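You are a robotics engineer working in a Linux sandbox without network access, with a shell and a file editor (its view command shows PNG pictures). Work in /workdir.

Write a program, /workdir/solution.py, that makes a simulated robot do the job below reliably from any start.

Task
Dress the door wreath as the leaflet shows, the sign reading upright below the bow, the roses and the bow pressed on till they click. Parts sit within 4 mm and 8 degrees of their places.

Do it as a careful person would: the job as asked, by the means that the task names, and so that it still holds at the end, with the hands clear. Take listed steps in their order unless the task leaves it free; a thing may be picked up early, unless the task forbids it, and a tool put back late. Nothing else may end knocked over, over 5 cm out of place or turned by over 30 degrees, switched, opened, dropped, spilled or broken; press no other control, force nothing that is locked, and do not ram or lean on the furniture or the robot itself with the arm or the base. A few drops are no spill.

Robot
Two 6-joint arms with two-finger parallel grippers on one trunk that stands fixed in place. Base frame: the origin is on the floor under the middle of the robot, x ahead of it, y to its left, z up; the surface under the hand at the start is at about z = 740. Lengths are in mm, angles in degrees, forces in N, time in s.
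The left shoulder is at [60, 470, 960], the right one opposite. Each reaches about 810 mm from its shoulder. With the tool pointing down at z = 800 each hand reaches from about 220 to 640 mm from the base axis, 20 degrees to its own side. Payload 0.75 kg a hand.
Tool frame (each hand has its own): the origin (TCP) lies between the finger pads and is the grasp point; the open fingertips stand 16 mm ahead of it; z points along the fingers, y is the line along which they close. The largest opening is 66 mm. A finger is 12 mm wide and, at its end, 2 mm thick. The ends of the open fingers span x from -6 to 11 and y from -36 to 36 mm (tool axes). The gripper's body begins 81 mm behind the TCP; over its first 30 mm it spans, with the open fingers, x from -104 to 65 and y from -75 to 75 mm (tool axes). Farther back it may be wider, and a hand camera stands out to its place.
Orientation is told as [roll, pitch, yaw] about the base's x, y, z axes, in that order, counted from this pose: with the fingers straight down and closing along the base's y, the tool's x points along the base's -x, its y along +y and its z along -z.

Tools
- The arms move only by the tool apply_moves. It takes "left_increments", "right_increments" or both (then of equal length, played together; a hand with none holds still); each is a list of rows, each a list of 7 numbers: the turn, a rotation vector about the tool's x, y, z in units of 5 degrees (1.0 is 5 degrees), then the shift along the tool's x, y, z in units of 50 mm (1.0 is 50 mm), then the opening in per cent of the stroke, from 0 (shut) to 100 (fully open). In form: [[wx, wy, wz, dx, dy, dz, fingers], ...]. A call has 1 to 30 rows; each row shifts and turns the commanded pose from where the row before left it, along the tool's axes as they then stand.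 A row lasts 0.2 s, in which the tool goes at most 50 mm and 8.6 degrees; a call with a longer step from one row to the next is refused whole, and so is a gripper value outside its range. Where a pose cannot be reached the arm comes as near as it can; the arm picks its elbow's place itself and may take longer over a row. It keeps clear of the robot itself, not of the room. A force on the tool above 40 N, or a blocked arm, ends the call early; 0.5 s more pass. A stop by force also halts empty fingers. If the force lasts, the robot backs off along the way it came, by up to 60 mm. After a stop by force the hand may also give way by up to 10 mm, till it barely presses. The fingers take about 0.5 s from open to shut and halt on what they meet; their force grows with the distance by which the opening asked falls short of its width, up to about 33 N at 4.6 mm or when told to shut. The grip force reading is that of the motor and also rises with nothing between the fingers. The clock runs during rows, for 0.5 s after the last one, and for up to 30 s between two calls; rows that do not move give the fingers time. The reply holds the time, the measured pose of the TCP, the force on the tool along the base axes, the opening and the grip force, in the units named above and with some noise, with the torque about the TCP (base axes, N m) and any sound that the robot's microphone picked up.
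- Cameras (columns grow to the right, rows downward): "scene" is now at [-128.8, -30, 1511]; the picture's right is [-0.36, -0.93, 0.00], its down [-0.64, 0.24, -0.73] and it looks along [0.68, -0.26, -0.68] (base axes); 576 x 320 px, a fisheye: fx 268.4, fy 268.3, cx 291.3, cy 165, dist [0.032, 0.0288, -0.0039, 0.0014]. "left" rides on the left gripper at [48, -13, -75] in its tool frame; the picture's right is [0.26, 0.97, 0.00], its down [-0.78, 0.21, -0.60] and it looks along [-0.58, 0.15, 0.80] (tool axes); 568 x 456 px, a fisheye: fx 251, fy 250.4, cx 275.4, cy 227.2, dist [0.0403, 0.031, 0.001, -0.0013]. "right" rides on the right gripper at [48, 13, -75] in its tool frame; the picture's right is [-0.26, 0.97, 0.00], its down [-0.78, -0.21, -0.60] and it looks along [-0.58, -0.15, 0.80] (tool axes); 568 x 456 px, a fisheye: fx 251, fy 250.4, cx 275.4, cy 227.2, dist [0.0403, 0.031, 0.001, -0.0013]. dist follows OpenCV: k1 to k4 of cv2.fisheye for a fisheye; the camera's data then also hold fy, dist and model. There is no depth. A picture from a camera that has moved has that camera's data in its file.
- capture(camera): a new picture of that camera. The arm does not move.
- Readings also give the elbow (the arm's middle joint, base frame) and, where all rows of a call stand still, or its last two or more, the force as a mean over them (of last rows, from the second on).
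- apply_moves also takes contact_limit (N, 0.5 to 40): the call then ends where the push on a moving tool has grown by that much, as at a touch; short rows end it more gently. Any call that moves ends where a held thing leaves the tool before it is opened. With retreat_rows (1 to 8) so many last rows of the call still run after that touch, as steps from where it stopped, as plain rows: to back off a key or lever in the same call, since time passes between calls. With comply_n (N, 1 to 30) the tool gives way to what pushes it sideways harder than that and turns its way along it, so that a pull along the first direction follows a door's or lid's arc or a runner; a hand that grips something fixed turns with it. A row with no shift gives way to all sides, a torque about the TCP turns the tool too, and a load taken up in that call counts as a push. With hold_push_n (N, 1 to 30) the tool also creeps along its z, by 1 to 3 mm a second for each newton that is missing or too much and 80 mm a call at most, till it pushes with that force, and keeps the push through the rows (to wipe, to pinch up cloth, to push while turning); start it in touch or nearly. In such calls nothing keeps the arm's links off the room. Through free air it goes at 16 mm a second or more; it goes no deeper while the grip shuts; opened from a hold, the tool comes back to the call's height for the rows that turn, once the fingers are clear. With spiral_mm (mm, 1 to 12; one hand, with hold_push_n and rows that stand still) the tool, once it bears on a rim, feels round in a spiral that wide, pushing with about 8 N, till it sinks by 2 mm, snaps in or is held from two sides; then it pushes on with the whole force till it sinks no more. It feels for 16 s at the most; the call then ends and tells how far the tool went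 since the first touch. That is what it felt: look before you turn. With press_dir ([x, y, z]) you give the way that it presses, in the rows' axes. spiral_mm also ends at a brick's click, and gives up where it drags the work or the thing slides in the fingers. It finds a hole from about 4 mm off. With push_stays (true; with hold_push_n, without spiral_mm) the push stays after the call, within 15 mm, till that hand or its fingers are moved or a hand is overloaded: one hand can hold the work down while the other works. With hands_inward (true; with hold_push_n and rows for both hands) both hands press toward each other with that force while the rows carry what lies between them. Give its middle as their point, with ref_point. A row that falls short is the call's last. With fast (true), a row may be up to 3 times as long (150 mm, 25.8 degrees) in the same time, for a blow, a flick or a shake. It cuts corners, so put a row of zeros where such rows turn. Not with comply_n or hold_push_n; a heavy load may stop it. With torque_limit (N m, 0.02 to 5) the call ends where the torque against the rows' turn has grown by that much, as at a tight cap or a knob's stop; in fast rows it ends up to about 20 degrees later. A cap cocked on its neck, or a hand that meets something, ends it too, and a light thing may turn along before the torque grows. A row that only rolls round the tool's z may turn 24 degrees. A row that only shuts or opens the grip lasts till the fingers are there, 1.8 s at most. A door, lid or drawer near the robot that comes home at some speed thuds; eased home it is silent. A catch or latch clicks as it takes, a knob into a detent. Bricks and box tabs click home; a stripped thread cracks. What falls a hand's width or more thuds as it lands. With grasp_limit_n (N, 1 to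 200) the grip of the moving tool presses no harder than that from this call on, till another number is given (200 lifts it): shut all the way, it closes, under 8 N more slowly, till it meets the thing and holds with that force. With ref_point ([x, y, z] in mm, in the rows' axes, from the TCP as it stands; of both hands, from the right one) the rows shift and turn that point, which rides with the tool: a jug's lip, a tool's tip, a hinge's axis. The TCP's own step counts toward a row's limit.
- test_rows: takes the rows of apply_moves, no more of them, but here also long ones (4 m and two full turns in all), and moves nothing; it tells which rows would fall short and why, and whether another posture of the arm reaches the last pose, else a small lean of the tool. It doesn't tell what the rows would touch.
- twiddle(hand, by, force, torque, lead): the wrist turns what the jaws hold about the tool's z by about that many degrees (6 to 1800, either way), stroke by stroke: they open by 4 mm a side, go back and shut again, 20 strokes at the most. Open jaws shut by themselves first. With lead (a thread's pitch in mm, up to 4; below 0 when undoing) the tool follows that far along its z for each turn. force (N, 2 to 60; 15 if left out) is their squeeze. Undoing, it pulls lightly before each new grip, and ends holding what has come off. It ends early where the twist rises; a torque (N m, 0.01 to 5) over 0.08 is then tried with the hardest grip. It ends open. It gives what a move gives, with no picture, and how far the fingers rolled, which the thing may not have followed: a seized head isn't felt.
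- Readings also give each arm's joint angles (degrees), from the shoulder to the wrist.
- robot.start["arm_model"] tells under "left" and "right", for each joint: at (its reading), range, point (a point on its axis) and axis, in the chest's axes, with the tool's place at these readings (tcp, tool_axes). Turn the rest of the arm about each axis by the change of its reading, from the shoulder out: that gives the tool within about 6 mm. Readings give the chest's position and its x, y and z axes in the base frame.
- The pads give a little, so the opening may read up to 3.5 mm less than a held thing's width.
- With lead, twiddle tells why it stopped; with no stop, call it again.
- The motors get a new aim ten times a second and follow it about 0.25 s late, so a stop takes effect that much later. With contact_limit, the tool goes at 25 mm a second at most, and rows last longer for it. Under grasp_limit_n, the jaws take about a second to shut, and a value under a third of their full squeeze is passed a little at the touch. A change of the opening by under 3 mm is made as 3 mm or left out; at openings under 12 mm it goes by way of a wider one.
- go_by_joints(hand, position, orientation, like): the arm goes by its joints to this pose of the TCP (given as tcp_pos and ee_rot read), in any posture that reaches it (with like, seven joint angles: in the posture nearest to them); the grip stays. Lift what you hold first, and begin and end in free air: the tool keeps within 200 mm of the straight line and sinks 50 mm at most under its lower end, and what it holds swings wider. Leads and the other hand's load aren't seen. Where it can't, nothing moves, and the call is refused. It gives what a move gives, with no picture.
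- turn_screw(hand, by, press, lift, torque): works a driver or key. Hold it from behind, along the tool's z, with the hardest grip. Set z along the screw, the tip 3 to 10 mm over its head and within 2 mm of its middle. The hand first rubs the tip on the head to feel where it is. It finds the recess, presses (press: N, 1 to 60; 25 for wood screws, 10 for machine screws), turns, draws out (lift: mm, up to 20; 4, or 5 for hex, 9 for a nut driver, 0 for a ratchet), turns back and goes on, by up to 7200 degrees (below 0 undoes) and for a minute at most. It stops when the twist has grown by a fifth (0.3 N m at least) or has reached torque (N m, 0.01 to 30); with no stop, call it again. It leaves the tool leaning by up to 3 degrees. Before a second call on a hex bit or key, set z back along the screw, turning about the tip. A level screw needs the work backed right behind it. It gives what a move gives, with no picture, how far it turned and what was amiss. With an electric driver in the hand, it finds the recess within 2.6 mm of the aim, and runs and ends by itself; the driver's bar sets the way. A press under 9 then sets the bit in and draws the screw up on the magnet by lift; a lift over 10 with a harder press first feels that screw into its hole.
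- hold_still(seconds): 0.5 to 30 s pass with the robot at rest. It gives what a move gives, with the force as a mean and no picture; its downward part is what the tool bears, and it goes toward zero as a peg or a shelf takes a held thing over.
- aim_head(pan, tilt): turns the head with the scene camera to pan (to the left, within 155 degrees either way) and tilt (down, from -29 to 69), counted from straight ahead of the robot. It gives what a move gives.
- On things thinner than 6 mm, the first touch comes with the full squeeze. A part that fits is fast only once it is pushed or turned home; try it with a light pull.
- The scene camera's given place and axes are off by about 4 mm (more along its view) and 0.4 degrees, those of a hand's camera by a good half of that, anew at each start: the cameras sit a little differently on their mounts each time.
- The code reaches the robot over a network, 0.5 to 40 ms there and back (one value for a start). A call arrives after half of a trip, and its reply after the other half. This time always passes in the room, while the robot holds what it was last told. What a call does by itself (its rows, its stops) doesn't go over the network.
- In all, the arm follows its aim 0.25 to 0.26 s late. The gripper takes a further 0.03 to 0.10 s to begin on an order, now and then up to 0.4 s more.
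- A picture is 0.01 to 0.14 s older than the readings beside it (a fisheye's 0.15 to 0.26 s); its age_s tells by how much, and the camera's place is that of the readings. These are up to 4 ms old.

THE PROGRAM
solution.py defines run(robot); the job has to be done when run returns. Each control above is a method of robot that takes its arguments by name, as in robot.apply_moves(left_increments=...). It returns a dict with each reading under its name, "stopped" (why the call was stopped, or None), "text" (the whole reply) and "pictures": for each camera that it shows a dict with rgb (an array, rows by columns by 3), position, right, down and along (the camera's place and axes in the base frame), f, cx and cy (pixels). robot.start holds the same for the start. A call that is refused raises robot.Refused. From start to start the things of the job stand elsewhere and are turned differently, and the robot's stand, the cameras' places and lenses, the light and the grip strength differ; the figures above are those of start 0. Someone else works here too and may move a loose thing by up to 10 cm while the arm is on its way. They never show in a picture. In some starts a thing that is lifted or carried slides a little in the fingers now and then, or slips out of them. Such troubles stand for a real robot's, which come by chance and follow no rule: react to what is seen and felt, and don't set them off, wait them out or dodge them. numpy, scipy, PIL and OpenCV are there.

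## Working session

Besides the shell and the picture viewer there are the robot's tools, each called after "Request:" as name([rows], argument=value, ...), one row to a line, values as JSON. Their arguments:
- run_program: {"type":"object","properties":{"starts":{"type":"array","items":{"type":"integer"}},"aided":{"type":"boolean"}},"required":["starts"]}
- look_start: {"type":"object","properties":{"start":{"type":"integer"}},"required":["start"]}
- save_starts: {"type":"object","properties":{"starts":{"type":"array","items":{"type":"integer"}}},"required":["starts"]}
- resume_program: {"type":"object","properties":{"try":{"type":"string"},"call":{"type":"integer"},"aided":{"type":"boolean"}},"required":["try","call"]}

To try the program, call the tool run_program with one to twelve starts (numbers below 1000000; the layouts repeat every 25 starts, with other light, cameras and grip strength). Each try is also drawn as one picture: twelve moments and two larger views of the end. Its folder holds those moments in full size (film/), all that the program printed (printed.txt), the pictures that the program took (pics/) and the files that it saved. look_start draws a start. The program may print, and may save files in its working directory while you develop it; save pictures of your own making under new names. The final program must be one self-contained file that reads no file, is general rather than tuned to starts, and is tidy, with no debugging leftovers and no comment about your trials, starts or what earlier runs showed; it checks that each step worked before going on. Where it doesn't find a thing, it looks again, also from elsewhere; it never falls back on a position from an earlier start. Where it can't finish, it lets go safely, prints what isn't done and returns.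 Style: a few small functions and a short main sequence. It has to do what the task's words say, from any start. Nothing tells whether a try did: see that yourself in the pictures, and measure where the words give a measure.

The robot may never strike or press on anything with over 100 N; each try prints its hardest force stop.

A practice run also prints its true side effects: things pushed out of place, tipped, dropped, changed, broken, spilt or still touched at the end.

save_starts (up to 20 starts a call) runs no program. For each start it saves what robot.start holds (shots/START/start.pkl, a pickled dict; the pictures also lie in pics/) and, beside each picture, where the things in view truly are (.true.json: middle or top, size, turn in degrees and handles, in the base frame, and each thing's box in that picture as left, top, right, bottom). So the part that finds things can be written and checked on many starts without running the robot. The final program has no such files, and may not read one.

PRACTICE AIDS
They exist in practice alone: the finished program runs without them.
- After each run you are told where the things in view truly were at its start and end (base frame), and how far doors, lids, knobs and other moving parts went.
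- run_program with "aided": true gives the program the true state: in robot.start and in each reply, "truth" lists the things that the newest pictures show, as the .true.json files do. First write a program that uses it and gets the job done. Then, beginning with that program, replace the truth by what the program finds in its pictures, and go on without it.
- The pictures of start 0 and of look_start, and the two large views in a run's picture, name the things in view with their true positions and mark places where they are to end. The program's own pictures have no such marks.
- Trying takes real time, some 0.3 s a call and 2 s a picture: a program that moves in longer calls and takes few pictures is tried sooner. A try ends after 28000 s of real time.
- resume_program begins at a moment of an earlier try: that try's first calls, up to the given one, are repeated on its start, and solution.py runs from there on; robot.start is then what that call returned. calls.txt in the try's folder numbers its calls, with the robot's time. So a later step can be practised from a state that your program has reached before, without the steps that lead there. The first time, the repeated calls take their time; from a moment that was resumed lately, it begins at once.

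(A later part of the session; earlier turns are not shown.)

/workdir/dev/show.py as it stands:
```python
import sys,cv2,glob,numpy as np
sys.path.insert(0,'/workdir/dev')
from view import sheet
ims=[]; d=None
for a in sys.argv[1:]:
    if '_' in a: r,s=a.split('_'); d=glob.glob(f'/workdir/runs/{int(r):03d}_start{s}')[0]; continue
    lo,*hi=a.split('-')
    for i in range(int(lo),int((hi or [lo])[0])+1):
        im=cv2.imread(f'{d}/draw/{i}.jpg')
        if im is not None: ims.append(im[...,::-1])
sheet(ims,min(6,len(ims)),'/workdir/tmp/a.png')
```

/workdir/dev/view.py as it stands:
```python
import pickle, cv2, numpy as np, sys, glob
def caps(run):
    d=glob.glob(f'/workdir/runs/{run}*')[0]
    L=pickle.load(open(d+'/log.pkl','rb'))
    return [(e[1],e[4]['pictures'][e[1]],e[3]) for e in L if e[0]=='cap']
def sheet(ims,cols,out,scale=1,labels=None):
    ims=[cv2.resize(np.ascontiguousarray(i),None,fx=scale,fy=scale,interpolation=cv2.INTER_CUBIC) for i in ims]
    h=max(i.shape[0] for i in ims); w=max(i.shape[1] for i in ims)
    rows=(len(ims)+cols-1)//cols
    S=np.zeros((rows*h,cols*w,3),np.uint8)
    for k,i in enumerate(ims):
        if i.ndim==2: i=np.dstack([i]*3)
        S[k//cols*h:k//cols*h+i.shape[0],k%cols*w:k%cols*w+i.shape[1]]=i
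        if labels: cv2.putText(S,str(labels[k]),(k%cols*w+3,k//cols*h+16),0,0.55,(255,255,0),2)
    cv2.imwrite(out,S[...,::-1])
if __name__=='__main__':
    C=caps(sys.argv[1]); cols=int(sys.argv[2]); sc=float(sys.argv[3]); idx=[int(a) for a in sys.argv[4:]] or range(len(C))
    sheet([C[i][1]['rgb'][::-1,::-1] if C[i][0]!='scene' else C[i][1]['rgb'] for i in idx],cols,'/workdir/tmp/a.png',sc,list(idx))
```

Request:
run_program(starts=[115,15,65,90,140,165,190,215], aided=true)

```text
start 115: the program ran to its end; ended at 299 s after 206 calls; force stops 0; side effects: none; picture: runs/054_start115/film.png
truly, at the start (base frame, mm): vine ring middle [490.0, 80.0, 772.0], turned -90.0 degrees; leaf rosette middle [664.0, 445.0, 754.0], turned -23.0 degrees; leaf rosette middle [617.0, 291.0, 754.0], turned -65.0 degrees; leaf rosette middle [522.0, 437.0, 754.0], turned 82.0 degrees; leaf rosette middle [504.0, 294.0, 754.0], turned -15.0 degrees; welcome sign middle [380.0, 345.0, 761.0], turned -90.0 degrees; hanging loop middle [600.0, -115.0, 754.0], turned -118.0 degrees; red rose head middle [346.0, -96.0, 771.0], turned 113.0 degrees; red rose head middle [456.0, -187.0, 771.0], turned 121.0 degrees; red rose head middle [585.0, -381.0, 762.0], turned -70.0 degrees; red rose head middle [351.0, -178.0, 771.0], turned -11.0 degrees; white rose head middle [297.0, -256.0, 758.0], turned -135.0 degrees; white rose head middle [450.0, -110.0, 769.0], turned -90.0 degrees; white rose head middle [399.0, -374.0, 760.0], turned -3.0 degrees; gold bow middle [748.0, -226.0, 754.0], turned -145.0 degrees; wreath board middle [495.0, 80.0, 749.0], turned -90.0 degrees
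truly, at the end (base frame, mm): vine ring middle [490.0, 80.0, 772.0], turned -90.0 degrees; leaf rosette middle [664.0, 445.0, 754.0], turned -23.0 degrees; leaf rosette middle [617.0, 291.0, 754.0], turned -65.0 degrees; leaf rosette middle [522.0, 437.0, 754.0], turned 82.0 degrees; leaf rosette middle [504.0, 294.0, 754.0], turned -15.0 degrees; welcome sign middle [380.0, 345.0, 761.0], turned -90.0 degrees; hanging loop middle [600.0, -115.0, 754.0], turned -118.0 degrees; red rose head middle [346.0, -96.0, 771.0], turned 113.0 degrees; red rose head middle [456.0, -187.0, 771.0], turned 121.0 degrees; red rose head middle [585.0, -381.0, 762.0], turned -70.0 degrees; red rose head middle [351.0, -178.0, 771.0], turned -11.0 degrees; white rose head middle [297.0, -256.0, 758.0], turned -135.0 degrees; white rose head middle [450.0, -110.0, 769.0], turned -90.0 degrees; white rose head middle [399.0, -374.0, 760.0], turned -3.0 degrees; gold bow middle [571.0, -231.0, 763.0], turned -90.0 degrees; folded pink t-shirt middle [495.0, 625.0, 771.0], turned -89.0 degrees
BOW moved at attempt 0
Not done: the leaf rosette on the bottom right peg (not put on).
Not done: the leaf rosette on the top right peg (not put on).
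Not done: the leaf rosette on the bottom left peg (not put on).
Not done: the leaf rosette on the top left peg (not put on).
Not done: the sign on the left peg (not put on).
Not done: the hanging loop on the top peg (not put on).
Not done: the red rose on the top left peg (not put on).
Not done: the red rose on the bottom left peg (not put on).
Not done: the red rose on the top right peg (not put on).
Not done: the red rose on the bottom right peg (not put on).
Not done: the white rose on the left peg (not put on).
Not done: the white rose on the bottom peg (not put on).
Not done: the white rose on the right peg (not put on).
Not done: the bow on the top peg (not put on).

start 15: the program ran to its end; ended at 290 s after 207 calls; force stops 0; side effects: none; picture: runs/054_start15/film.png
truly, at the start (base frame, mm): vine ring middle [490.0, 80.0, 772.0], turned -90.0 degrees; leaf rosette middle [664.0, 445.0, 754.0], turned -23.0 degrees; leaf rosette middle [617.0, 291.0, 754.0], turned -65.0 degrees; leaf rosette middle [522.0, 437.0, 754.0], turned 82.0 degrees; leaf rosette middle [504.0, 294.0, 754.0], turned -15.0 degrees; welcome sign middle [380.0, 345.0, 761.0], turned -90.0 degrees; hanging loop middle [600.0, -115.0, 754.0], turned -118.0 degrees; red rose head middle [346.0, -96.0, 771.0], turned 113.0 degrees; red rose head middle [456.0, -187.0, 771.0], turned 121.0 degrees; red rose head middle [585.0, -381.0, 762.0], turned -70.0 degrees; red rose head middle [351.0, -178.0, 771.0], turned -11.0 degrees; white rose head middle [297.0, -256.0, 758.0], turned -135.0 degrees; white rose head middle [450.0, -110.0, 769.0], turned -90.0 degrees; white rose head middle [399.0, -374.0, 760.0], turned -3.0 degrees; gold bow middle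 [748.0, -226.0, 754.0], turned -145.0 degrees; wreath board middle [495.0, 80.0, 749.0], turned -90.0 degrees
truly, at the end (base frame, mm): vine ring middle [490.0, 80.0, 772.0], turned -90.0 degrees; leaf rosette middle [664.0, 445.0, 754.0], turned -23.0 degrees; leaf rosette middle [617.0, 291.0, 754.0], turned -65.0 degrees; leaf rosette middle [522.0, 437.0, 754.0], turned 82.0 degrees; leaf rosette middle [504.0, 294.0, 754.0], turned -15.0 degrees; welcome sign middle [380.0, 345.0, 761.0], turned -90.0 degrees; hanging loop middle [600.0, -115.0, 754.0], turned -118.0 degrees; red rose head middle [346.0, -96.0, 771.0], turned 113.0 degrees; red rose head middle [456.0, -187.0, 771.0], turned 121.0 degrees; red rose head middle [585.0, -381.0, 762.0], turned -70.0 degrees; red rose head middle [351.0, -178.0, 771.0], turned -11.0 degrees; white rose head middle [297.0, -256.0, 758.0], turned -135.0 degrees; white rose head middle [450.0, -110.0, 769.0], turned -90.0 degrees; white rose head middle [399.0, -374.0, 760.0], turned -3.0 degrees; gold bow middle [589.0, -198.0, 763.0], turned -114.0 degrees; folded pink t-shirt middle [495.0, 625.0, 771.0], turned -89.0 degrees
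BOW moved at attempt 0
Not done: the leaf rosette on the bottom right peg (not put on).
Not done: the leaf rosette on the top right peg (not put on).
Not done: the leaf rosette on the bottom left peg (not put on).
Not done: the leaf rosette on the top left peg (not put on).
Not done: the sign on the left peg (not put on).
Not done: the hanging loop on the top peg (not put on).
Not done: the red rose on the top left peg (not put on).
Not done: the red rose on the bottom left peg (not put on).
Not done: the red rose on the top right peg (not put on).
Not done: the red rose on the bottom right peg (not put on).
Not done: the white rose on the left peg (not put on).
Not done: the white rose on the bottom peg (not put on).
Not done: the white rose on the right peg (not put on).
Not done: the bow on the top peg (not put on).

start 65: the program ran to its end; ended at 293 s after 208 calls; force stops 0; side effects: none; picture: runs/054_start65/film.png
truly, at the start (base frame, mm): vine ring middle [490.0, 80.0, 772.0], turned -90.0 degrees; leaf rosette middle [664.0, 445.0, 754.0], turned -23.0 degrees; leaf rosette middle [617.0, 291.0, 754.0], turned -65.0 degrees; leaf rosette middle [522.0, 437.0, 754.0], turned 82.0 degrees; leaf rosette middle [504.0, 294.0, 754.0], turned -15.0 degrees; welcome sign middle [380.0, 345.0, 761.0], turned -90.0 degrees; hanging loop middle [600.0, -115.0, 754.0], turned -118.0 degrees; red rose head middle [346.0, -96.0, 771.0], turned 113.0 degrees; red rose head middle [456.0, -187.0, 771.0], turned 121.0 degrees; red rose head middle [585.0, -381.0, 762.0], turned -70.0 degrees; red rose head middle [351.0, -178.0, 771.0], turned -11.0 degrees; white rose head middle [297.0, -256.0, 758.0], turned -135.0 degrees; white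 rose head middle [450.0, -110.0, 769.0], turned -90.0 degrees; white rose head middle [399.0, -374.0, 760.0], turned -3.0 degrees; gold bow middle [748.0, -226.0, 754.0], turned -145.0 degrees; wreath board middle [495.0, 80.0, 749.0], turned -90.0 degrees
truly, at the end (base frame, mm): vine ring middle [490.0, 80.0, 772.0], turned -90.0 degrees; leaf rosette middle [664.0, 445.0, 754.0], turned -23.0 degrees; leaf rosette middle [617.0, 291.0, 754.0], turned -65.0 degrees; leaf rosette middle [522.0, 437.0, 754.0], turned 82.0 degrees; leaf rosette middle [504.0, 294.0, 754.0], turned -15.0 degrees; welcome sign middle [380.0, 345.0, 761.0], turned -90.0 degrees; hanging loop middle [600.0, -115.0, 754.0], turned -118.0 degrees; red rose head middle [346.0, -96.0, 771.0], turned 113.0 degrees; red rose head middle [456.0, -187.0, 771.0], turned 121.0 degrees; red rose head middle [585.0, -381.0, 762.0], turned -70.0 degrees; red rose head middle [351.0, -178.0, 771.0], turned -11.0 degrees; white rose head middle [297.0, -256.0, 758.0], turned -135.0 degrees; white rose head middle [450.0, -110.0, 769.0], turned -90.0 degrees; white rose head middle [399.0, -374.0, 760.0], turned -3.0 degrees; gold bow middle [572.0, -231.0, 763.0], turned -90.0 degrees; folded pink t-shirt middle [495.0, 625.0, 771.0], turned -89.0 degrees
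BOW moved at attempt 0
Not done: the leaf rosette on the bottom right peg (not put on).
Not done: the leaf rosette on the top right peg (not put on).
Not done: the leaf rosette on the bottom left peg (not put on).
Not done: the leaf rosette on the top left peg (not put on).
Not done: the sign on the left peg (not put on).
Not done: the hanging loop on the top peg (not put on).
Not done: the red rose on the top left peg (not put on).
Not done: the red rose on the bottom left peg (not put on).
Not done: the red rose on the top right peg (not put on).
Not done: the red rose on the bottom right peg (not put on).
Not done: the white rose on the left peg (not put on).
Not done: the white rose on the bottom peg (not put on).
Not done: the white rose on the right peg (not put on).
Not done: the bow on the top peg (not put on).

start 90: the program ran to its end; ended at 397 s after 253 calls; force stops 0; side effects: none; picture: runs/054_start90/film.png
truly, at the start (base frame, mm): vine ring middle [490.0, 80.0, 772.0], turned -90.0 degrees; leaf rosette middle [664.0, 445.0, 754.0], turned -23.0 degrees; leaf rosette middle [617.0, 291.0, 754.0], turned -65.0 degrees; leaf rosette middle [522.0, 437.0, 754.0], turned 82.0 degrees; leaf rosette middle [504.0, 294.0, 754.0], turned -15.0 degrees; welcome sign middle [380.0, 345.0, 761.0], turned -90.0 degrees; hanging loop middle [600.0, -115.0, 754.0], turned -118.0 degrees; red rose head middle [346.0, -96.0, 771.0], turned 113.0 degrees; red rose head middle [456.0, -187.0, 771.0], turned 121.0 degrees; red rose head middle [585.0, -381.0, 762.0], turned -70.0 degrees; red rose head middle [351.0, -178.0, 771.0], turned -11.0 degrees; white rose head middle [297.0, -256.0, 758.0], turned -135.0 degrees; white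 rose head middle [450.0, -110.0, 769.0], turned -90.0 degrees; white rose head middle [399.0, -374.0, 760.0], turned -3.0 degrees; gold bow middle [748.0, -226.0, 754.0], turned -145.0 degrees; wreath board middle [495.0, 80.0, 749.0], turned -90.0 degrees
truly, at the end (base frame, mm): vine ring middle [490.0, 80.0, 772.0], turned -90.0 degrees; leaf rosette middle [664.0, 445.0, 754.0], turned -23.0 degrees; leaf rosette middle [617.0, 291.0, 754.0], turned -65.0 degrees; leaf rosette middle [522.0, 437.0, 754.0], turned 82.0 degrees; leaf rosette middle [504.0, 294.0, 754.0], turned -15.0 degrees; welcome sign middle [380.0, 345.0, 761.0], turned -90.0 degrees; hanging loop middle [600.0, -115.0, 754.0], turned -118.0 degrees; red rose head middle [346.0, -96.0, 771.0], turned 113.0 degrees; red rose head middle [456.0, -187.0, 771.0], turned 121.0 degrees; red rose head middle [585.0, -381.0, 762.0], turned -70.0 degrees; red rose head middle [351.0, -178.0, 771.0], turned -11.0 degrees; white rose head middle [297.0, -256.0, 758.0], turned -135.0 degrees; white rose head middle [450.0, -110.0, 769.0], turned -90.0 degrees; white rose head middle [399.0, -374.0, 760.0], turned -3.0 degrees; gold bow middle [758.0, -240.0, 764.0], turned -148.0 degrees; folded pink t-shirt middle [495.0, 625.0, 771.0], turned -89.0 degrees
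177 the fingers did not close on the bow as they should
212 the bow is out of reach
246 the bow is out of reach
Not done: the leaf rosette on the bottom right peg (not put on).
Not done: the leaf rosette on the top right peg (not put on).
Not done: the leaf rosette on the bottom left peg (not put on).
Not done: the leaf rosette on the top left peg (not put on).
Not done: the sign on the left peg (not put on).
Not done: the hanging loop on the top peg (not put on).
Not done: the red rose on the top left peg (not put on).
Not done: the red rose on the bottom left peg (not put on).
Not done: the red rose on the top right peg (not put on).
Not done: the red rose on the bottom right peg (not put on).
Not done: the white rose on the left peg (not put on).
Not done: the white rose on the bottom peg (not put on).
Not done: the white rose on the right peg (not put on).
Not done: the bow on the top peg (not put on).

start 140: the program ran to its end; ended at 295 s after 208 calls; force stops 0; side effects: none; picture: runs/054_start140/film.png
truly, at the start (base frame, mm): vine ring middle [490.0, 80.0, 772.0], turned -90.0 degrees; leaf rosette middle [664.0, 445.0, 754.0], turned -23.0 degrees; leaf rosette middle [617.0, 291.0, 754.0], turned -65.0 degrees; leaf rosette middle [522.0, 437.0, 754.0], turned 82.0 degrees; leaf rosette middle [504.0, 294.0, 754.0], turned -15.0 degrees; welcome sign middle [380.0, 345.0, 761.0], turned -90.0 degrees; hanging loop middle [600.0, -115.0, 754.0], turned -118.0 degrees; red rose head middle [346.0, -96.0, 771.0], turned 113.0 degrees; red rose head middle [456.0, -187.0, 771.0], turned 121.0 degrees; red rose head middle [585.0, -381.0, 762.0], turned -70.0 degrees; red rose head middle [351.0, -178.0, 771.0], turned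 -11.0 degrees; white rose head middle [297.0, -256.0, 758.0], turned -135.0 degrees; white rose head middle [450.0, -110.0, 769.0], turned -90.0 degrees; white rose head middle [399.0, -374.0, 760.0], turned -3.0 degrees; gold bow middle [748.0, -226.0, 754.0], turned -145.0 degrees; wreath board middle [495.0, 80.0, 749.0], turned -90.0 degrees
truly, at the end (base frame, mm): vine ring middle [490.0, 80.0, 772.0], turned -90.0 degrees; leaf rosette middle [664.0, 445.0, 754.0], turned -23.0 degrees; leaf rosette middle [617.0, 291.0, 754.0], turned -65.0 degrees; leaf rosette middle [522.0, 437.0, 754.0], turned 82.0 degrees; leaf rosette middle [504.0, 294.0, 754.0], turned -15.0 degrees; welcome sign middle [380.0, 345.0, 761.0], turned -90.0 degrees; hanging loop middle [600.0, -115.0, 754.0], turned -118.0 degrees; red rose head middle [346.0, -96.0, 771.0], turned 113.0 degrees; red rose head middle [456.0, -187.0, 771.0], turned 121.0 degrees; red rose head middle [585.0, -381.0, 762.0], turned -70.0 degrees; red rose head middle [351.0, -178.0, 771.0], turned -11.0 degrees; white rose head middle [297.0, -256.0, 758.0], turned -135.0 degrees; white rose head middle [450.0, -110.0, 769.0], turned -90.0 degrees; white rose head middle [399.0, -374.0, 760.0], turned -3.0 degrees; gold bow middle [404.0, -239.0, 763.0], turned -33.0 degrees; folded pink t-shirt middle [495.0, 625.0, 771.0], turned -89.0 degrees
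BOW moved at attempt 0
Not done: the leaf rosette on the bottom right peg (not put on).
Not done: the leaf rosette on the top right peg (not put on).
Not done: the leaf rosette on the bottom left peg (not put on).
Not done: the leaf rosette on the top left peg (not put on).
Not done: the sign on the left peg (not put on).
Not done: the hanging loop on the top peg (not put on).
Not done: the red rose on the top left peg (not put on).
Not done: the red rose on the bottom left peg (not put on).
Not done: the red rose on the top right peg (not put on).
Not done: the red rose on the bottom right peg (not put on).
Not done: the white rose on the left peg (not put on).
Not done: the white rose on the bottom peg (not put on).
Not done: the white rose on the right peg (not put on).
Not done: the bow on the top peg (not put on).

start 165: the program ran to its end; ended at 297 s after 208 calls; force stops 0; side effects: none; picture: runs/054_start165/film.png
truly, at the start (base frame, mm): vine ring middle [490.0, 80.0, 772.0], turned -90.0 degrees; leaf rosette middle [664.0, 445.0, 754.0], turned -23.0 degrees; leaf rosette middle [617.0, 291.0, 754.0], turned -65.0 degrees; leaf rosette middle [522.0, 437.0, 754.0], turned 82.0 degrees; leaf rosette middle [504.0, 294.0, 754.0], turned -15.0 degrees; welcome sign middle [380.0, 345.0, 761.0], turned -90.0 degrees; hanging loop middle [600.0, -115.0, 754.0], turned -118.0 degrees; red rose head middle [346.0, -96.0, 771.0], turned 113.0 degrees; red rose head middle [456.0, -187.0, 771.0], turned 121.0 degrees; red rose head middle [585.0, -381.0, 762.0], turned -70.0 degrees; red rose head middle [351.0, -178.0, 771.0], turned -11.0 degrees; white rose head middle [297.0, -256.0, 758.0], turned -135.0 degrees;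 white rose head middle [450.0, -110.0, 769.0], turned -90.0 degrees; white rose head middle [399.0, -374.0, 760.0], turned -3.0 degrees; gold bow middle [748.0, -226.0, 754.0], turned -145.0 degrees; wreath board middle [495.0, 80.0, 749.0], turned -90.0 degrees
truly, at the end (base frame, mm): vine ring middle [490.0, 80.0, 772.0], turned -90.0 degrees; leaf rosette middle [664.0, 445.0, 754.0], turned -23.0 degrees; leaf rosette middle [617.0, 291.0, 754.0], turned -65.0 degrees; leaf rosette middle [522.0, 437.0, 754.0], turned 82.0 degrees; leaf rosette middle [504.0, 294.0, 754.0], turned -15.0 degrees; welcome sign middle [380.0, 345.0, 761.0], turned -90.0 degrees; hanging loop middle [600.0, -115.0, 754.0], turned -118.0 degrees; red rose head middle [346.0, -96.0, 771.0], turned 113.0 degrees; red rose head middle [456.0, -187.0, 771.0], turned 121.0 degrees; red rose head middle [585.0, -381.0, 762.0], turned -70.0 degrees; red rose head middle [351.0, -178.0, 771.0], turned -11.0 degrees; white rose head middle [297.0, -256.0, 758.0], turned -135.0 degrees; white rose head middle [450.0, -110.0, 769.0], turned -90.0 degrees; white rose head middle [399.0, -374.0, 760.0], turned -3.0 degrees; gold bow middle [407.0, -237.0, 763.0], turned -29.0 degrees; folded pink t-shirt middle [495.0, 625.0, 771.0], turned -89.0 degrees
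BOW moved at attempt 0
Not done: the leaf rosette on the bottom right peg (not put on).
Not done: the leaf rosette on the top right peg (not put on).
Not done: the leaf rosette on the bottom left peg (not put on).
Not done: the leaf rosette on the top left peg (not put on).
Not done: the sign on the left peg (not put on).
Not done: the hanging loop on the top peg (not put on).
Not done: the red rose on the top left peg (not put on).
Not done: the red rose on the bottom left peg (not put on).
Not done: the red rose on the top right peg (not put on).
Not done: the red rose on the bottom right peg (not put on).
Not done: the white rose on the left peg (not put on).
Not done: the white rose on the bottom peg (not put on).
Not done: the white rose on the right peg (not put on).
Not done: the bow on the top peg (not put on).

start 190: the program ran to its end; ended at 285 s after 204 calls; force stops 0; side effects: none; picture: runs/054_start190/film.png
truly, at the start (base frame, mm): vine ring middle [490.0, 80.0, 772.0], turned -90.0 degrees; leaf rosette middle [664.0, 445.0, 754.0], turned -23.0 degrees; leaf rosette middle [617.0, 291.0, 754.0], turned -65.0 degrees; leaf rosette middle [522.0, 437.0, 754.0], turned 82.0 degrees; leaf rosette middle [504.0, 294.0, 754.0], turned -15.0 degrees; welcome sign middle [380.0, 345.0, 761.0], turned -90.0 degrees; hanging loop middle [600.0, -115.0, 754.0], turned -118.0 degrees; red rose head middle [346.0, -96.0, 771.0], turned 113.0 degrees; red rose head middle [456.0, -187.0, 771.0], turned 121.0 degrees; red rose head middle [585.0, -381.0, 762.0], turned -70.0 degrees; red rose head middle [351.0, -178.0, 771.0], turned -11.0 degrees; white rose head middle [297.0, -256.0, 758.0], turned -135.0 degrees;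 white rose head middle [450.0, -110.0, 769.0], turned -90.0 degrees; white rose head middle [399.0, -374.0, 760.0], turned -3.0 degrees; gold bow middle [748.0, -226.0, 754.0], turned -145.0 degrees; wreath board middle [495.0, 80.0, 749.0], turned -90.0 degrees
truly, at the end (base frame, mm): vine ring middle [490.0, 80.0, 772.0], turned -90.0 degrees; leaf rosette middle [664.0, 445.0, 754.0], turned -23.0 degrees; leaf rosette middle [617.0, 291.0, 754.0], turned -65.0 degrees; leaf rosette middle [522.0, 437.0, 754.0], turned 82.0 degrees; leaf rosette middle [504.0, 294.0, 754.0], turned -15.0 degrees; welcome sign middle [380.0, 345.0, 761.0], turned -90.0 degrees; hanging loop middle [600.0, -115.0, 754.0], turned -118.0 degrees; red rose head middle [346.0, -96.0, 771.0], turned 113.0 degrees; red rose head middle [456.0, -187.0, 771.0], turned 121.0 degrees; red rose head middle [585.0, -381.0, 762.0], turned -70.0 degrees; red rose head middle [351.0, -178.0, 771.0], turned -11.0 degrees; white rose head middle [297.0, -256.0, 758.0], turned -135.0 degrees; white rose head middle [450.0, -110.0, 769.0], turned -90.0 degrees; white rose head middle [399.0, -374.0, 760.0], turned -3.0 degrees; gold bow middle [610.0, -274.0, 763.0], turned 156.0 degrees; folded pink t-shirt middle [495.0, 625.0, 771.0], turned -89.0 degrees
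BOW moved at attempt 0
Not done: the leaf rosette on the bottom right peg (not put on).
Not done: the leaf rosette on the top right peg (not put on).
Not done: the leaf rosette on the bottom left peg (not put on).
Not done: the leaf rosette on the top left peg (not put on).
Not done: the sign on the left peg (not put on).
Not done: the hanging loop on the top peg (not put on).
Not done: the red rose on the top left peg (not put on).
Not done: the red rose on the bottom left peg (not put on).
Not done: the red rose on the top right peg (not put on).
Not done: the red rose on the bottom right peg (not put on).
Not done: the white rose on the left peg (not put on).
Not done: the white rose on the bottom peg (not put on).
Not done: the white rose on the right peg (not put on).
Not done: the bow on the top peg (not put on).

start 215: the program ran to its end; ended at 288 s after 206 calls; force stops 0; side effects: none; picture: runs/054_start215/film.png
truly, at the start (base frame, mm): vine ring middle [490.0, 80.0, 772.0], turned -90.0 degrees; leaf rosette middle [664.0, 445.0, 754.0], turned -23.0 degrees; leaf rosette middle [617.0, 291.0, 754.0], turned -65.0 degrees; leaf rosette middle [522.0, 437.0, 754.0], turned 82.0 degrees; leaf rosette middle [504.0, 294.0, 754.0], turned -15.0 degrees; welcome sign middle [380.0, 345.0, 761.0], turned -90.0 degrees; hanging loop middle [600.0, -115.0, 754.0], turned -118.0 degrees; red rose head middle [346.0, -96.0, 771.0], turned 113.0 degrees; red rose head middle [456.0, -187.0, 771.0], turned 121.0 degrees; red rose head middle [585.0, -381.0, 762.0], turned -70.0 degrees; red rose head middle [351.0, -178.0, 771.0], turned -11.0 degrees; white rose head middle [297.0, -256.0, 758.0], turned -135.0 degrees;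 white rose head middle [450.0, -110.0, 769.0], turned -90.0 degrees; white rose head middle [399.0, -374.0, 760.0], turned -3.0 degrees; gold bow middle [748.0, -226.0, 754.0], turned -145.0 degrees; wreath board middle [495.0, 80.0, 749.0], turned -90.0 degrees
truly, at the end (base frame, mm): vine ring middle [490.0, 80.0, 772.0], turned -90.0 degrees; leaf rosette middle [664.0, 445.0, 754.0], turned -23.0 degrees; leaf rosette middle [617.0, 291.0, 754.0], turned -65.0 degrees; leaf rosette middle [522.0, 437.0, 754.0], turned 82.0 degrees; leaf rosette middle [504.0, 294.0, 754.0], turned -15.0 degrees; welcome sign middle [380.0, 345.0, 761.0], turned -90.0 degrees; hanging loop middle [600.0, -115.0, 754.0], turned -118.0 degrees; red rose head middle [346.0, -96.0, 771.0], turned 113.0 degrees; red rose head middle [456.0, -187.0, 771.0], turned 121.0 degrees; red rose head middle [585.0, -381.0, 762.0], turned -70.0 degrees; red rose head middle [351.0, -178.0, 771.0], turned -11.0 degrees; white rose head middle [297.0, -256.0, 758.0], turned -135.0 degrees; white rose head middle [450.0, -110.0, 769.0], turned -90.0 degrees; white rose head middle [399.0, -374.0, 760.0], turned -3.0 degrees; gold bow middle [609.0, -271.0, 763.0], turned 159.0 degrees; folded pink t-shirt middle [495.0, 625.0, 771.0], turned -89.0 degrees
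BOW moved at attempt 0
Not done: the leaf rosette on the bottom right peg (not put on).
Not done: the leaf rosette on the top right peg (not put on).
Not done: the leaf rosette on the bottom left peg (not put on).
Not done: the leaf rosette on the top left peg (not put on).
Not done: the sign on the left peg (not put on).
Not done: the hanging loop on the top peg (not put on).
Not done: the red rose on the top left peg (not put on).
Not done: the red rose on the bottom left peg (not put on).
Not done: the red rose on the top right peg (not put on).
Not done: the red rose on the bottom right peg (not put on).
Not done: the white rose on the left peg (not put on).
Not done: the white rose on the bottom peg (not put on).
Not done: the white rose on the right peg (not put on).
Not done: the bow on the top peg (not put on).
```

```bash
cd /workdir; for s in 90 115 15 65 140 165 190 215; do echo == $s; grep -E "calibrate right|inspect bow|last look|AIM|PEEK|grab bow|ease|TROUBLE" runs/054_start$s/notes.txt | head -9 | cut -c1-170; done | head -80
```

```text
== 90
[46] calibrate right [ 0.1  0.5 -1.1  1.4  0.1 -3.7  1.1  2.1 -5.7 -0.1  0.2  0.  -0.1  0.2 -0. ] [0.6 0.6 0.6 0.6 0.6 0.6 0.6 0.6 0.6] [490.6  86.  775. ]
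[157] inspect bow 0.56 [ 758.5 -228.4  744.7] 1 -54 parterr [3.6 7.4 4.7] T 0 yaw 1 #6
[163] last look bow 0.41 [-0.8 -0.3 -0.3] parterr [2.8 7.1 4.3] T 0 yaw 1 #7
[163] AIM bow 14 [ 760.3 -226.4  767.9] lean 52 [19.7 66.2 47.8 -8.2 15.  -1.9]
[166] PEEK hover [([748.0, -226.0, 754.0], -145.0, 0)] tips [ 757.2 -220.1  799.3] #8
[168] PEEK down [([748.0, -226.0, 754.0], -145.0, 0)] tips [ 761.1 -224.2  770.7] #9
[174] PEEK settled [([748.0, -227.0, 754.0], -145.0, 0)] tips [ 759.6 -226.7  767.4] #10
[177] PEEK shut [([757.0, -239.0, 764.0], -148.0, 45)] tips [ 762.7 -226.3  777.4] #11
[177] grab bow 0.0 [2.4 0.  9.5] [19.5 65.5 47.7 -6.9 15.1 -3.4]
== 115
[46] calibrate right [ 0.5  0.4 -1.   1.5  0.1 -3.6  1.6  1.  -3.3 -0.1  0.2  0.1 -0.1 -0.1 -0.1] [0.6 0.5 0.5 0.5 0.6 0.6 0.6 0.5 0.6] [486.7  88.1 775. ]
[156] inspect bow 0.53 [ 756.  -224.7  745.1] 0 -54 parterr [ 1.2 11.2  5.1] T 0 yaw 1 #6
[162] last look bow 0.4 [-0.6 -0.5 -0.7] parterr [ 0.5 10.6  4.5] T 0 yaw 1 #7
[162] AIM bow 14 [ 758.  -222.8  768.1] lean 52 [19.7 66.  48.2 -9.6 14.7 -0.6]
[165] PEEK hover [([748.0, -226.0, 754.0], -145.0, 0)] tips [ 755.4 -216.9  799.3] #8
[167] PEEK down [([748.0, -226.0, 754.0], -145.0, 0)] tips [ 757.9 -221.2  772.6] #9
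[170] PEEK settled [([748.0, -226.0, 754.0], -145.0, 0)] tips [ 757.9 -221.7  768.7] #10
[173] PEEK shut [([749.0, -225.0, 753.0], -150.0, 6)] tips [ 758.5 -222.1  769.4] #11
[173] grab bow 12.6 [0.5 0.7 1.3] [19.7 65.9 48.6 -9.3 13.9 -0.8]
== 15
[46] calibrate right [ 0.3  0.3 -0.7  1.5  0.1 -4.   0.9  0.7 -1.9 -0.3  0.4  0.3 -0.1  0.4 -0.2] [0.6 0.6 0.6 0.6 0.6 0.7 0.6 0.6 0.6] [486.5  85.9 775. ]
[156] inspect bow 0.58 [ 754.4 -226.7  745.1] 0 -54 parterr [-0.5  9.1  5.1] T 0 yaw 1 #6
[162] last look bow 0.45 [-0.4 -1.5 -0.7] parterr [-0.9  7.6  4.4] T 0 yaw 1 #7
[162] AIM bow 14 [ 756.2 -225.3  768. ] lean 51 [ 16.9  66.2  47.1  23.8  18.6 -40.7]
[165] PEEK hover [([748.0, -226.0, 754.0], -145.0, 0)] tips [ 751.9 -220.2  799.5] #8
[167] PEEK down [([748.0, -226.0, 754.0], -145.0, 0)] tips [ 755.6 -222.5  772.8] #9
[171] PEEK settled [([748.0, -226.0, 754.0], -145.0, 0)] tips [ 756.2 -225.   767.6] #10
[174] PEEK shut [([748.0, -227.0, 753.0], -143.0, 6)] tips [ 756.8 -226.5  768.5] #11
[174] grab bow 12.8 [ 0.6 -1.2  0.5] [ 16.8  66.3  46.8  24.   19.  -40.9]
== 65
[46] calibrate right [ 0.5  0.4 -1.1  1.4  0.  -3.7  1.2 -1.4 -1.1 -0.   0.3  0.2 -0.2  0.2  0.1] [0.7 0.7 0.6 0.6 0.6 0.7 0.7 0.6 0.7] [487.2  88.7 775. ]
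[157] inspect bow 0.55 [ 757.4 -224.3  744.6] 0 -54 parterr [ 2.6 11.5  4.6] T 0 yaw 1 #6
[163] last look bow 0.38 [-1.6 -0.6  0.3] parterr [ 1.  10.9  4.9] T 0 yaw 1 #7
[163] AIM bow 14 [ 758.4 -222.5  768.5] lean 52 [ 19.8  66.1  48.2 -10.2  14.7   0.1]
[166] PEEK hover [([748.0, -226.0, 754.0], -145.0, 0)] tips [ 755.  -217.1  799.3] #8
[168] PEEK down [([748.0, -226.0, 754.0], -145.0, 0)] tips [ 759.3 -220.8  771.4] #9
[172] PEEK settled [([748.0, -226.0, 754.0], -145.0, 0)] tips [ 759.1 -222.5  768. ] #10
[175] PEEK shut [([748.0, -227.0, 754.0], -146.0, 2)] tips [ 759.2 -223.6  767.6] #11
[175] grab bow 13.7 [ 0.8 -1.1 -0.9] [ 19.7  66.2  48.  -10.2  14.6  -0.3]
== 140
[48] calibrate right [-0.1  0.2 -0.7  1.4  0.1 -4.  -2.6 -2.4  1.  -0.2  0.1  0.1 -0.1  0.1 -0.1] [0.6 0.6 0.5 0.5 0.5 0.6 0.5 0.5 0.5] [490.5  81.8 775. ]
[158] inspect bow 0.5 [ 756.3 -232.8  743.2] 0 -54 parterr [1.4 3.1 3.2] T 0 yaw 1 #6
[164] last look bow 0.4 [ 0.1 -0.5  0.6] parterr [1.5 2.6 3.7] T 0 yaw 1 #7
[164] AIM bow 14 [ 758.5 -230.5  767.3] lean 51 [ 16.7  66.4  47.2  26.6  18.1 -43.2]
[168] PEEK hover [([748.0, -226.0, 754.0], -145.0, 0)] tips [ 754.9 -225.6  799.2] #8
[170] PEEK down [([748.0, -226.0, 754.0], -145.0, 0)] tips [ 758.6 -229.2  773. ] #9
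[173] PEEK settled [([748.0, -226.0, 754.0], -145.0, 0)] tips [ 758.7 -230.4  768.1] #10
[176] PEEK shut [([749.0, -228.0, 752.0], -144.0, 13)] tips [ 759.  -230.   768.4] #11
[176] grab bow 12.7 [0.5 0.5 1.1] [ 16.6  66.5  46.9  27.1  18.4 -43.5]
== 165
[46] calibrate right [ 0.2  0.6 -1.4  1.5  0.2 -4.2 -2.   1.1 -0.9 -0.1  0.3  0.1 -0.1 -0.1  0. ] [0.6 0.6 0.6 0.6 0.6 0.6 0.6 0.6 0.6] [488.7  86.3 775. ]
[156] inspect bow 0.57 [ 757.2 -227.5  744.8] 0 -54 parterr [2.3 8.4 4.8] T 0 yaw 1 #6
[162] last look bow 0.42 [-0.6 -0.7 -0.7] parterr [1.7 7.7 4.1] T 0 yaw 1 #7
[162] AIM bow 14 [ 759.1 -225.8  767.7] lean 52 [19.5 65.8 48.7 -7.5 14.2 -2.2]
[167] PEEK hover [([748.0, -226.0, 754.0], -145.0, 0)] tips [ 756.6 -221.8  800.3] #8
[169] PEEK down [([748.0, -226.0, 754.0], -145.0, 0)] tips [ 759.  -224.8  770.4] #9
[173] PEEK settled [([748.0, -226.0, 754.0], -145.0, 0)] tips [ 759.2 -225.6  767.3] #10
[176] PEEK shut [([748.0, -227.0, 754.0], -145.0, 2)] tips [ 759.3 -227.1  767. ] #11
[176] grab bow 13.5 [ 0.2 -1.3 -0.7] [19.5 65.8 48.7 -7.9 14.2 -1.6]
== 190
[47] calibrate right [-0.6  0.3 -1.   1.4  0.1 -3.7 -0.2  0.7  1.1 -0.1  0.4  0.2  0.   0.   0. ] [0.6 0.6 0.5 0.6 0.6 0.6 0.6 0.6 0.6] [497.1  79.2 775. ]
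[158] inspect bow 0.45 [ 760.4 -238.5  744.6] 1 -55 parterr [ 5.5 -2.7  4.6] T 0 yaw 0 #6
[164] last look bow 0.33 [-0.6 -0.6 -0.7] parterr [ 4.9 -3.3  3.9] T 0 yaw 0 #7
[164] AIM bow 14 [ 762.4 -236.8  767.5] lean 52 [19.7 66.  48.3 -9.4 14.6 -0.5]
[165] PEEK hover [([748.0, -226.0, 754.0], -145.0, 0)] tips [ 761.  -232.4  799. ] #8
[167] PEEK down [([748.0, -226.0, 754.0], -145.0, 0)] tips [ 762.9 -235.6  768.9] #9
[169] PEEK settled [([748.0, -226.0, 754.0], -145.0, 0)] tips [ 762.1 -235.9  766.8] #10
[172] PEEK shut [([749.0, -227.0, 754.0], -147.0, 2)] tips [ 762.9 -238.3  767.3] #11
[172] grab bow 13.5 [ 0.5 -1.6 -0.2] [19.6 66.  48.6 -9.6 14.2 -0.1]
== 215
[47] calibrate right [-0.1  0.3 -1.   1.5 -0.  -4.  -3.7  0.4  0.3 -0.1  0.3  0.2 -0.2  0.  -0.1] [0.7 0.7 0.6 0.7 0.6 0.7 0.7 0.6 0.6] [491.5  84.8 775. ]
[157] inspect bow 0.58 [ 758.8 -230.4  744.3] 0 -55 parterr [3.9 5.4 4.3] T 0 yaw 0 #6
[163] last look bow 0.39 [-0.7 -0.6 -0.1] parterr [3.1 4.8 4.3] T 0 yaw 1 #7
[163] AIM bow 14 [ 760.6 -228.7  767.9] lean 52 [19.5 66.2 47.8 -5.5 14.9 -4.5]
[166] PEEK hover [([748.0, -226.0, 754.0], -145.0, 0)] tips [ 757.8 -223.8  798.8] #8
[168] PEEK down [([748.0, -226.0, 754.0], -145.0, 0)] tips [ 761.3 -226.8  772.8] #9
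[171] PEEK settled [([748.0, -226.0, 754.0], -145.0, 0)] tips [ 760.8 -228.4  768.2] #10
[174] PEEK shut [([747.0, -226.0, 754.0], -146.0, 2)] tips [ 761.1 -230.1  767.3] #11
[174] grab bow 14.1 [ 0.4 -1.4 -0.6] [19.3 66.3 47.7 -4.8 15.  -5. ]
```

```bash
cd /workdir; python3 dev/show.py 54_90 7-12 54_115 7-12 54_65 7-12 54_140 7-12
```

```text
(no output)
```

View /workdir/tmp/a.png

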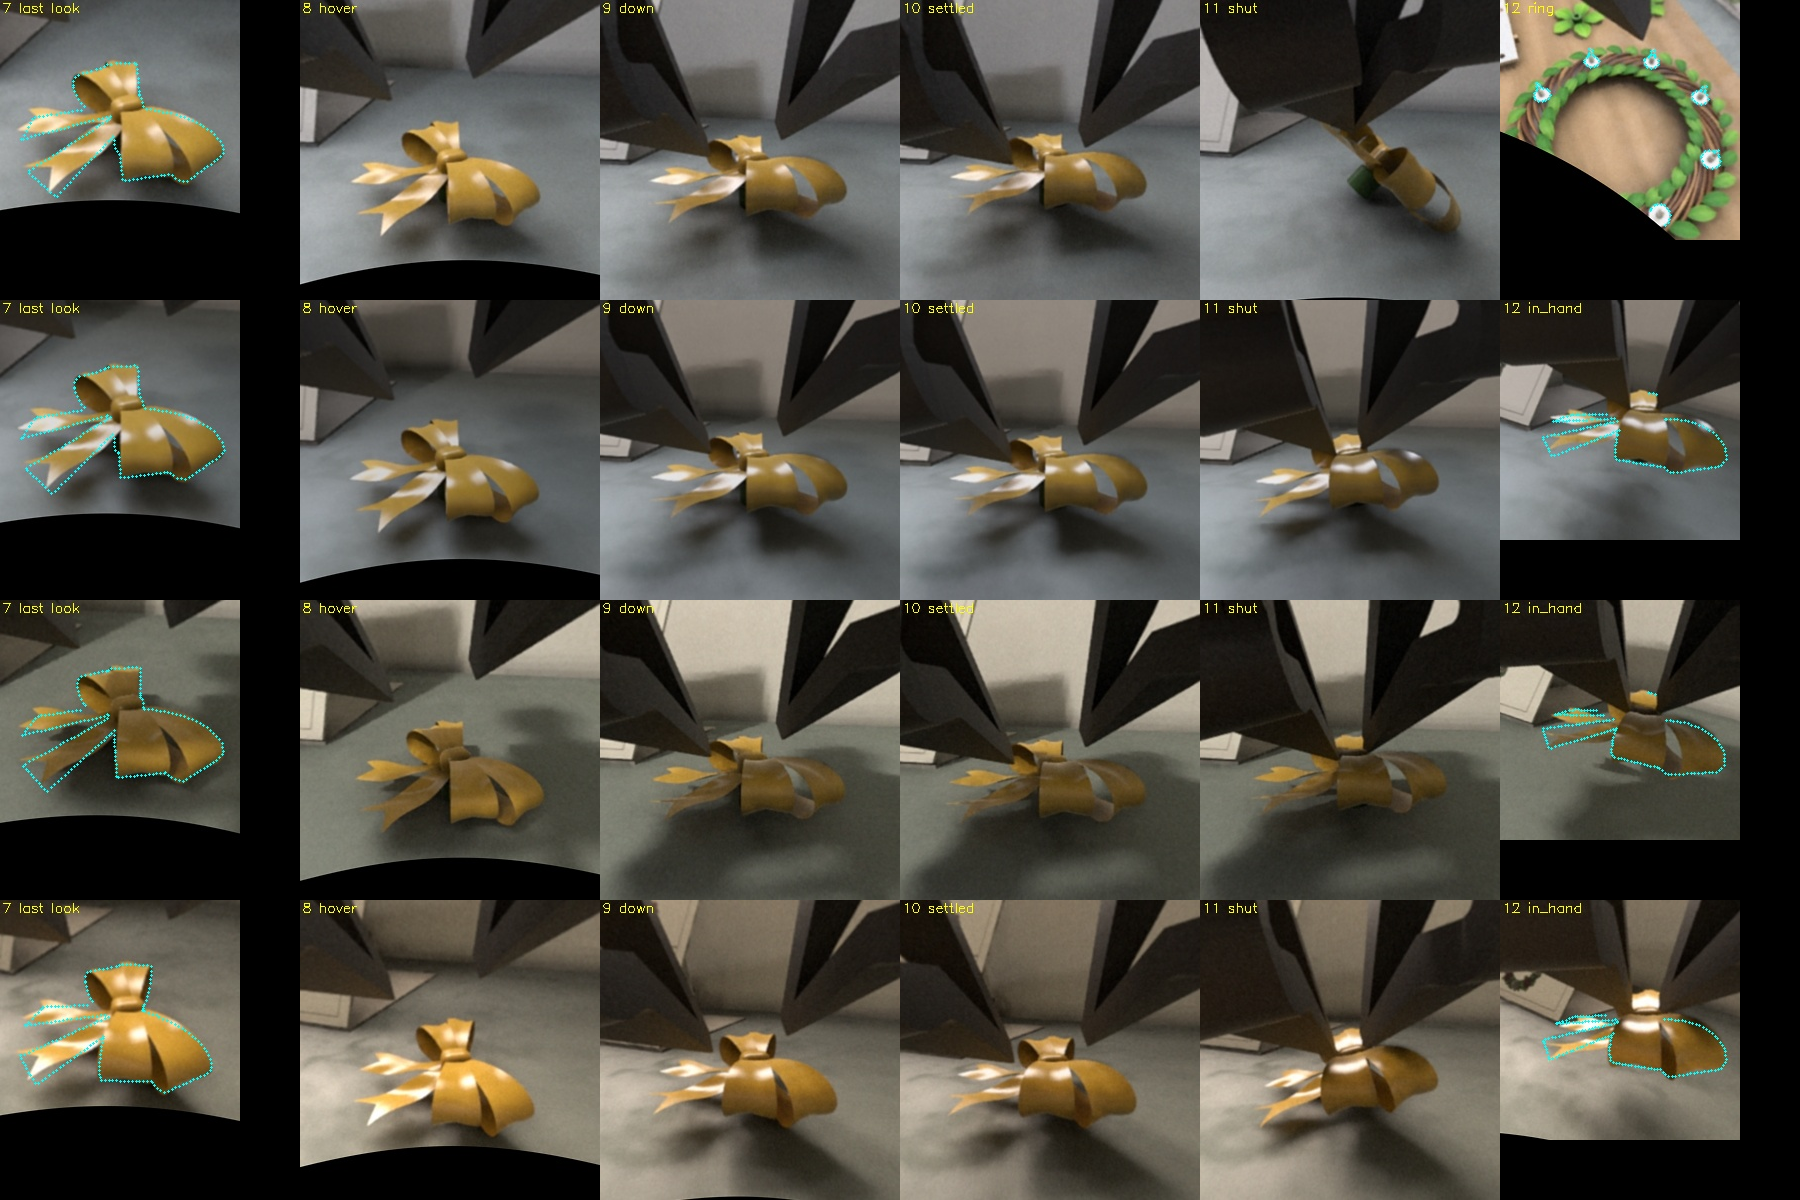

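```bash
cd /workdir; cat dev/src/b_view.py | sed -n 1,175p
```

```text
# ---------------------------------------------------------------- pictures

CELL = 3  # mm that a cell of an overhead image spans
FINGER = [[(x, y, z) for x, z, thick in corners for y in (0, thick)] for corners in (
    [(11, 16, 2.5), (-1, 16, 2.5), (24, -44, 20), (-11, -63, 24), (24, -63, 24)],
    [(24, -44, 20), (34, -54, 23), (34, -64, 23), (30, -81, 26), (-14, -81, 26), (-11, -63, 24)])]


def finger_solids(width, steps=7):
    """The fingers at an opening, as convex point sets in the tool frame."""
    blend = np.linspace(0, 1, steps)[:, None, None, None]
    solids = [(np.array(part) + [0, width / 2, 0]) * [1, side, 1] for part in FINGER for side in (-1, 1)]
    return [np.unique((solid[:, None] * blend + solid[None] * (1 - blend)).reshape(-1, 3), axis=0) for solid in solids]


def camera_pose(picture):
    pose = shift(picture["position"])
    pose[:3, :3] = Rotation.from_matrix(np.transpose([picture["right"], picture["down"], picture["along"]])).as_matrix()
    return pose


def blur(image, sigma):
    return cv2.GaussianBlur(image.astype(np.float32), (0, 0), sigma)


def sample(image, pixels):
    return cv2.remap(image, np.array(pixels, np.float32, ndmin=3), None, cv2.INTER_LINEAR)


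class View:
    """A picture with its lens, the place that it was taken from, and the pixels that nothing hides."""

    def __init__(self, picture, arm=None, tips=16):
        self.focus, self.centre = np.array([picture["f"], picture["fy"]]), np.array([picture["cx"], picture["cy"]])
        self.dist, self.pose = picture["dist"], camera_pose(picture)
        self.colour, self.layers = blur(picture["rgb"] / 255, 0.6), {}
        rows, columns = np.indices(self.colour.shape[:2])
        self.clear = (np.hypot(columns - self.centre[0], rows - self.centre[1]) < 1.12 * self.focus[0]).astype(np.float32)
        self.clear[:3], self.clear[-3:], self.clear[:, :3], self.clear[:, -3:] = 0, 0, 0, 0
        if arm:
            self.joints = arm.backward(self.pose @ inverse(arm.mount))
            self.tool, self.pose = arm.tool(self.joints), arm.eye(self.joints, arm.errors)
            self.hide(self.tool, [solid[solid[:, 2] <= tips + 0.1] for solid in finger_solids(arm.width)], 6)

    def layer(self, feature):
        """The image that a feature function makes of the picture."""
        if feature not in self.layers:
            self.layers[feature] = feature(self.colour).astype(np.float32)
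        return self.layers[feature]

    def hide(self, pose, solids, margin):
        """Leave the pixels of convex solids out of what is measured."""
        for solid in solids:
            hull = cv2.convexHull(np.clip(self.project(apply(pose, solid)), -2000, 2000).astype(np.int32))
            cv2.fillConvexPoly(self.clear, hull, 0)
            cv2.polylines(self.clear, [hull], True, 0, 2 * margin)

    def lens(self, local):
        """Pixels of points in the camera's frame."""
        radius = np.maximum(norm(local[..., :2]), 1e-9)
        angle = np.arctan2(radius, local[..., 2])
        bent = angle * np.polyval([*self.dist[::-1], 1], angle ** 2)
        return self.centre + self.focus * local[..., :2] * (bent / radius)[..., None]

    def project(self, points):
        return self.lens(apply(inverse(self.pose), points))


def redness(colour):
    red, green, blue = cv2.split(colour)
    return ramp((red - np.maximum(green, blue)) / (red + 0.03), 0.4, 0.6)


def greenness(colour):
    red, green, blue = cv2.split(colour)
    return ramp((green - np.maximum(red, blue)) / (green + 0.06), 0.04, 0.14)


def goldness(colour):
    """Golden, or glaring as satin does."""
    red, green, blue = cv2.split(colour)
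    return np.maximum(ramp((green - blue) / (green + 0.03), 0.3, 0.55) * (red > green), ramp(green, 0.75, 0.88))


def warmth(colour):
    red, green, blue = cv2.split(colour)
    return ramp((red - blue) / (red + 0.03), 0.1, 0.25) * (green > blue)


def greyness(colour):
    return 1 - ramp((colour.max(2) - colour.min(2)) / (colour.max(2) + 0.03), 0.1, 0.45)


def whiteness(colour):
    return colour.min(2) ** 2


def ink(colour):
    """Crimson, as the sign's lettering is."""
    red, green, blue = cv2.split(colour)
    return ramp((red - 2 * green + blue) / (red + 0.03), 0.05, 0.25)


def novelty(colour):
    """How much each pixel stands out from the smooth board or table around it."""
    root = np.sqrt(colour)
    return ramp(norm(root - cv2.medianBlur((root * 255).astype(np.uint8), 17) / 255), 0.02, 0.07)


def brass(colour):
    """Standing out and not green, as the hanging loop is."""
    return novelty(colour) * (1 - greenness(colour))


def wiry(colour):
    """On a thin line, the more so on a yellow one."""
    def ridge(image, kind):
        return cv2.morphologyEx(image, kind, cv2.getStructuringElement(cv2.MORPH_ELLIPSE, (9, 9)))

    red, green, blue = cv2.split(colour)
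    line = np.maximum(*(norm(ridge(np.sqrt(colour), kind)) for kind in (cv2.MORPH_TOPHAT, cv2.MORPH_BLACKHAT)))
    yellow = ridge((np.minimum(red, green) - blue) / (green + 0.05), cv2.MORPH_TOPHAT)
    return (ramp(line, 0.02, 0.12) + ramp(yellow, 0.03, 0.15)) / 2 * (1 - greenness(colour))


def figured(colour):
    return cv2.morphologyEx(novelty(colour).astype(np.float32), cv2.MORPH_CLOSE, np.ones((7, 7)))


def petals(colour):
    """Grey and finely figured, as the white roses are."""
    return figured(colour) * (0.4 + 0.6 * greyness(colour)) * (1 - redness(colour))


def ribbon(colour):
    """Golden and finely figured, as the bow is."""
    return figured(colour) * (0.2 + 0.5 * goldness(colour) + 0.3 * warmth(colour))


def grid(centre, half, step=CELL):
    """Places on the level of the centre."""
    x, y = np.meshgrid(*(np.arange(-h, h + step / 2, step) for h in np.broadcast_to(half, 2)), indexing="ij")
    return np.dstack([x, y, 0 * x]) + centre


def overhead(views, places, *features):
    """Each feature's mean at the places over the views that show them; near views count more."""
    total, weights = np.zeros((len(features),) + places.shape[:2]), 0.05
    for view in views:
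        pixels = view.project(places)
        weight = sample(view.clear, pixels) * np.minimum((350 / norm(places - view.pose[:3, 3])) ** 3, 1)
        total, weights = total + [weight * sample(view.layer(feature), pixels) for feature in features], weights + weight
    return total / weights


def mean_over(image, kernel):
    return cv2.filter2D(image, -1, kernel / kernel.sum(), borderType=cv2.BORDER_CONSTANT)


def around(image, outer, inner=0):
    """Mean of an overhead image over a disc or a ring around each cell."""
    radius = norm(grid([0, 0, 0], outer // CELL * CELL))
    return mean_over(image, (radius <= outer) & (radius >= inner))


def oblong(image, half, yaw):
    """Mean of an overhead image over a turned rectangle around each cell."""
    places = apply(turn("z", -yaw), grid([0, 0, 0], norm(half) // CELL * CELL))
    return mean_over(image, (abs(places[..., :2]) <= half).all(2))


def peak(places, score):
    return places.reshape(-1, 3)[score.argmax()], score.max()
```

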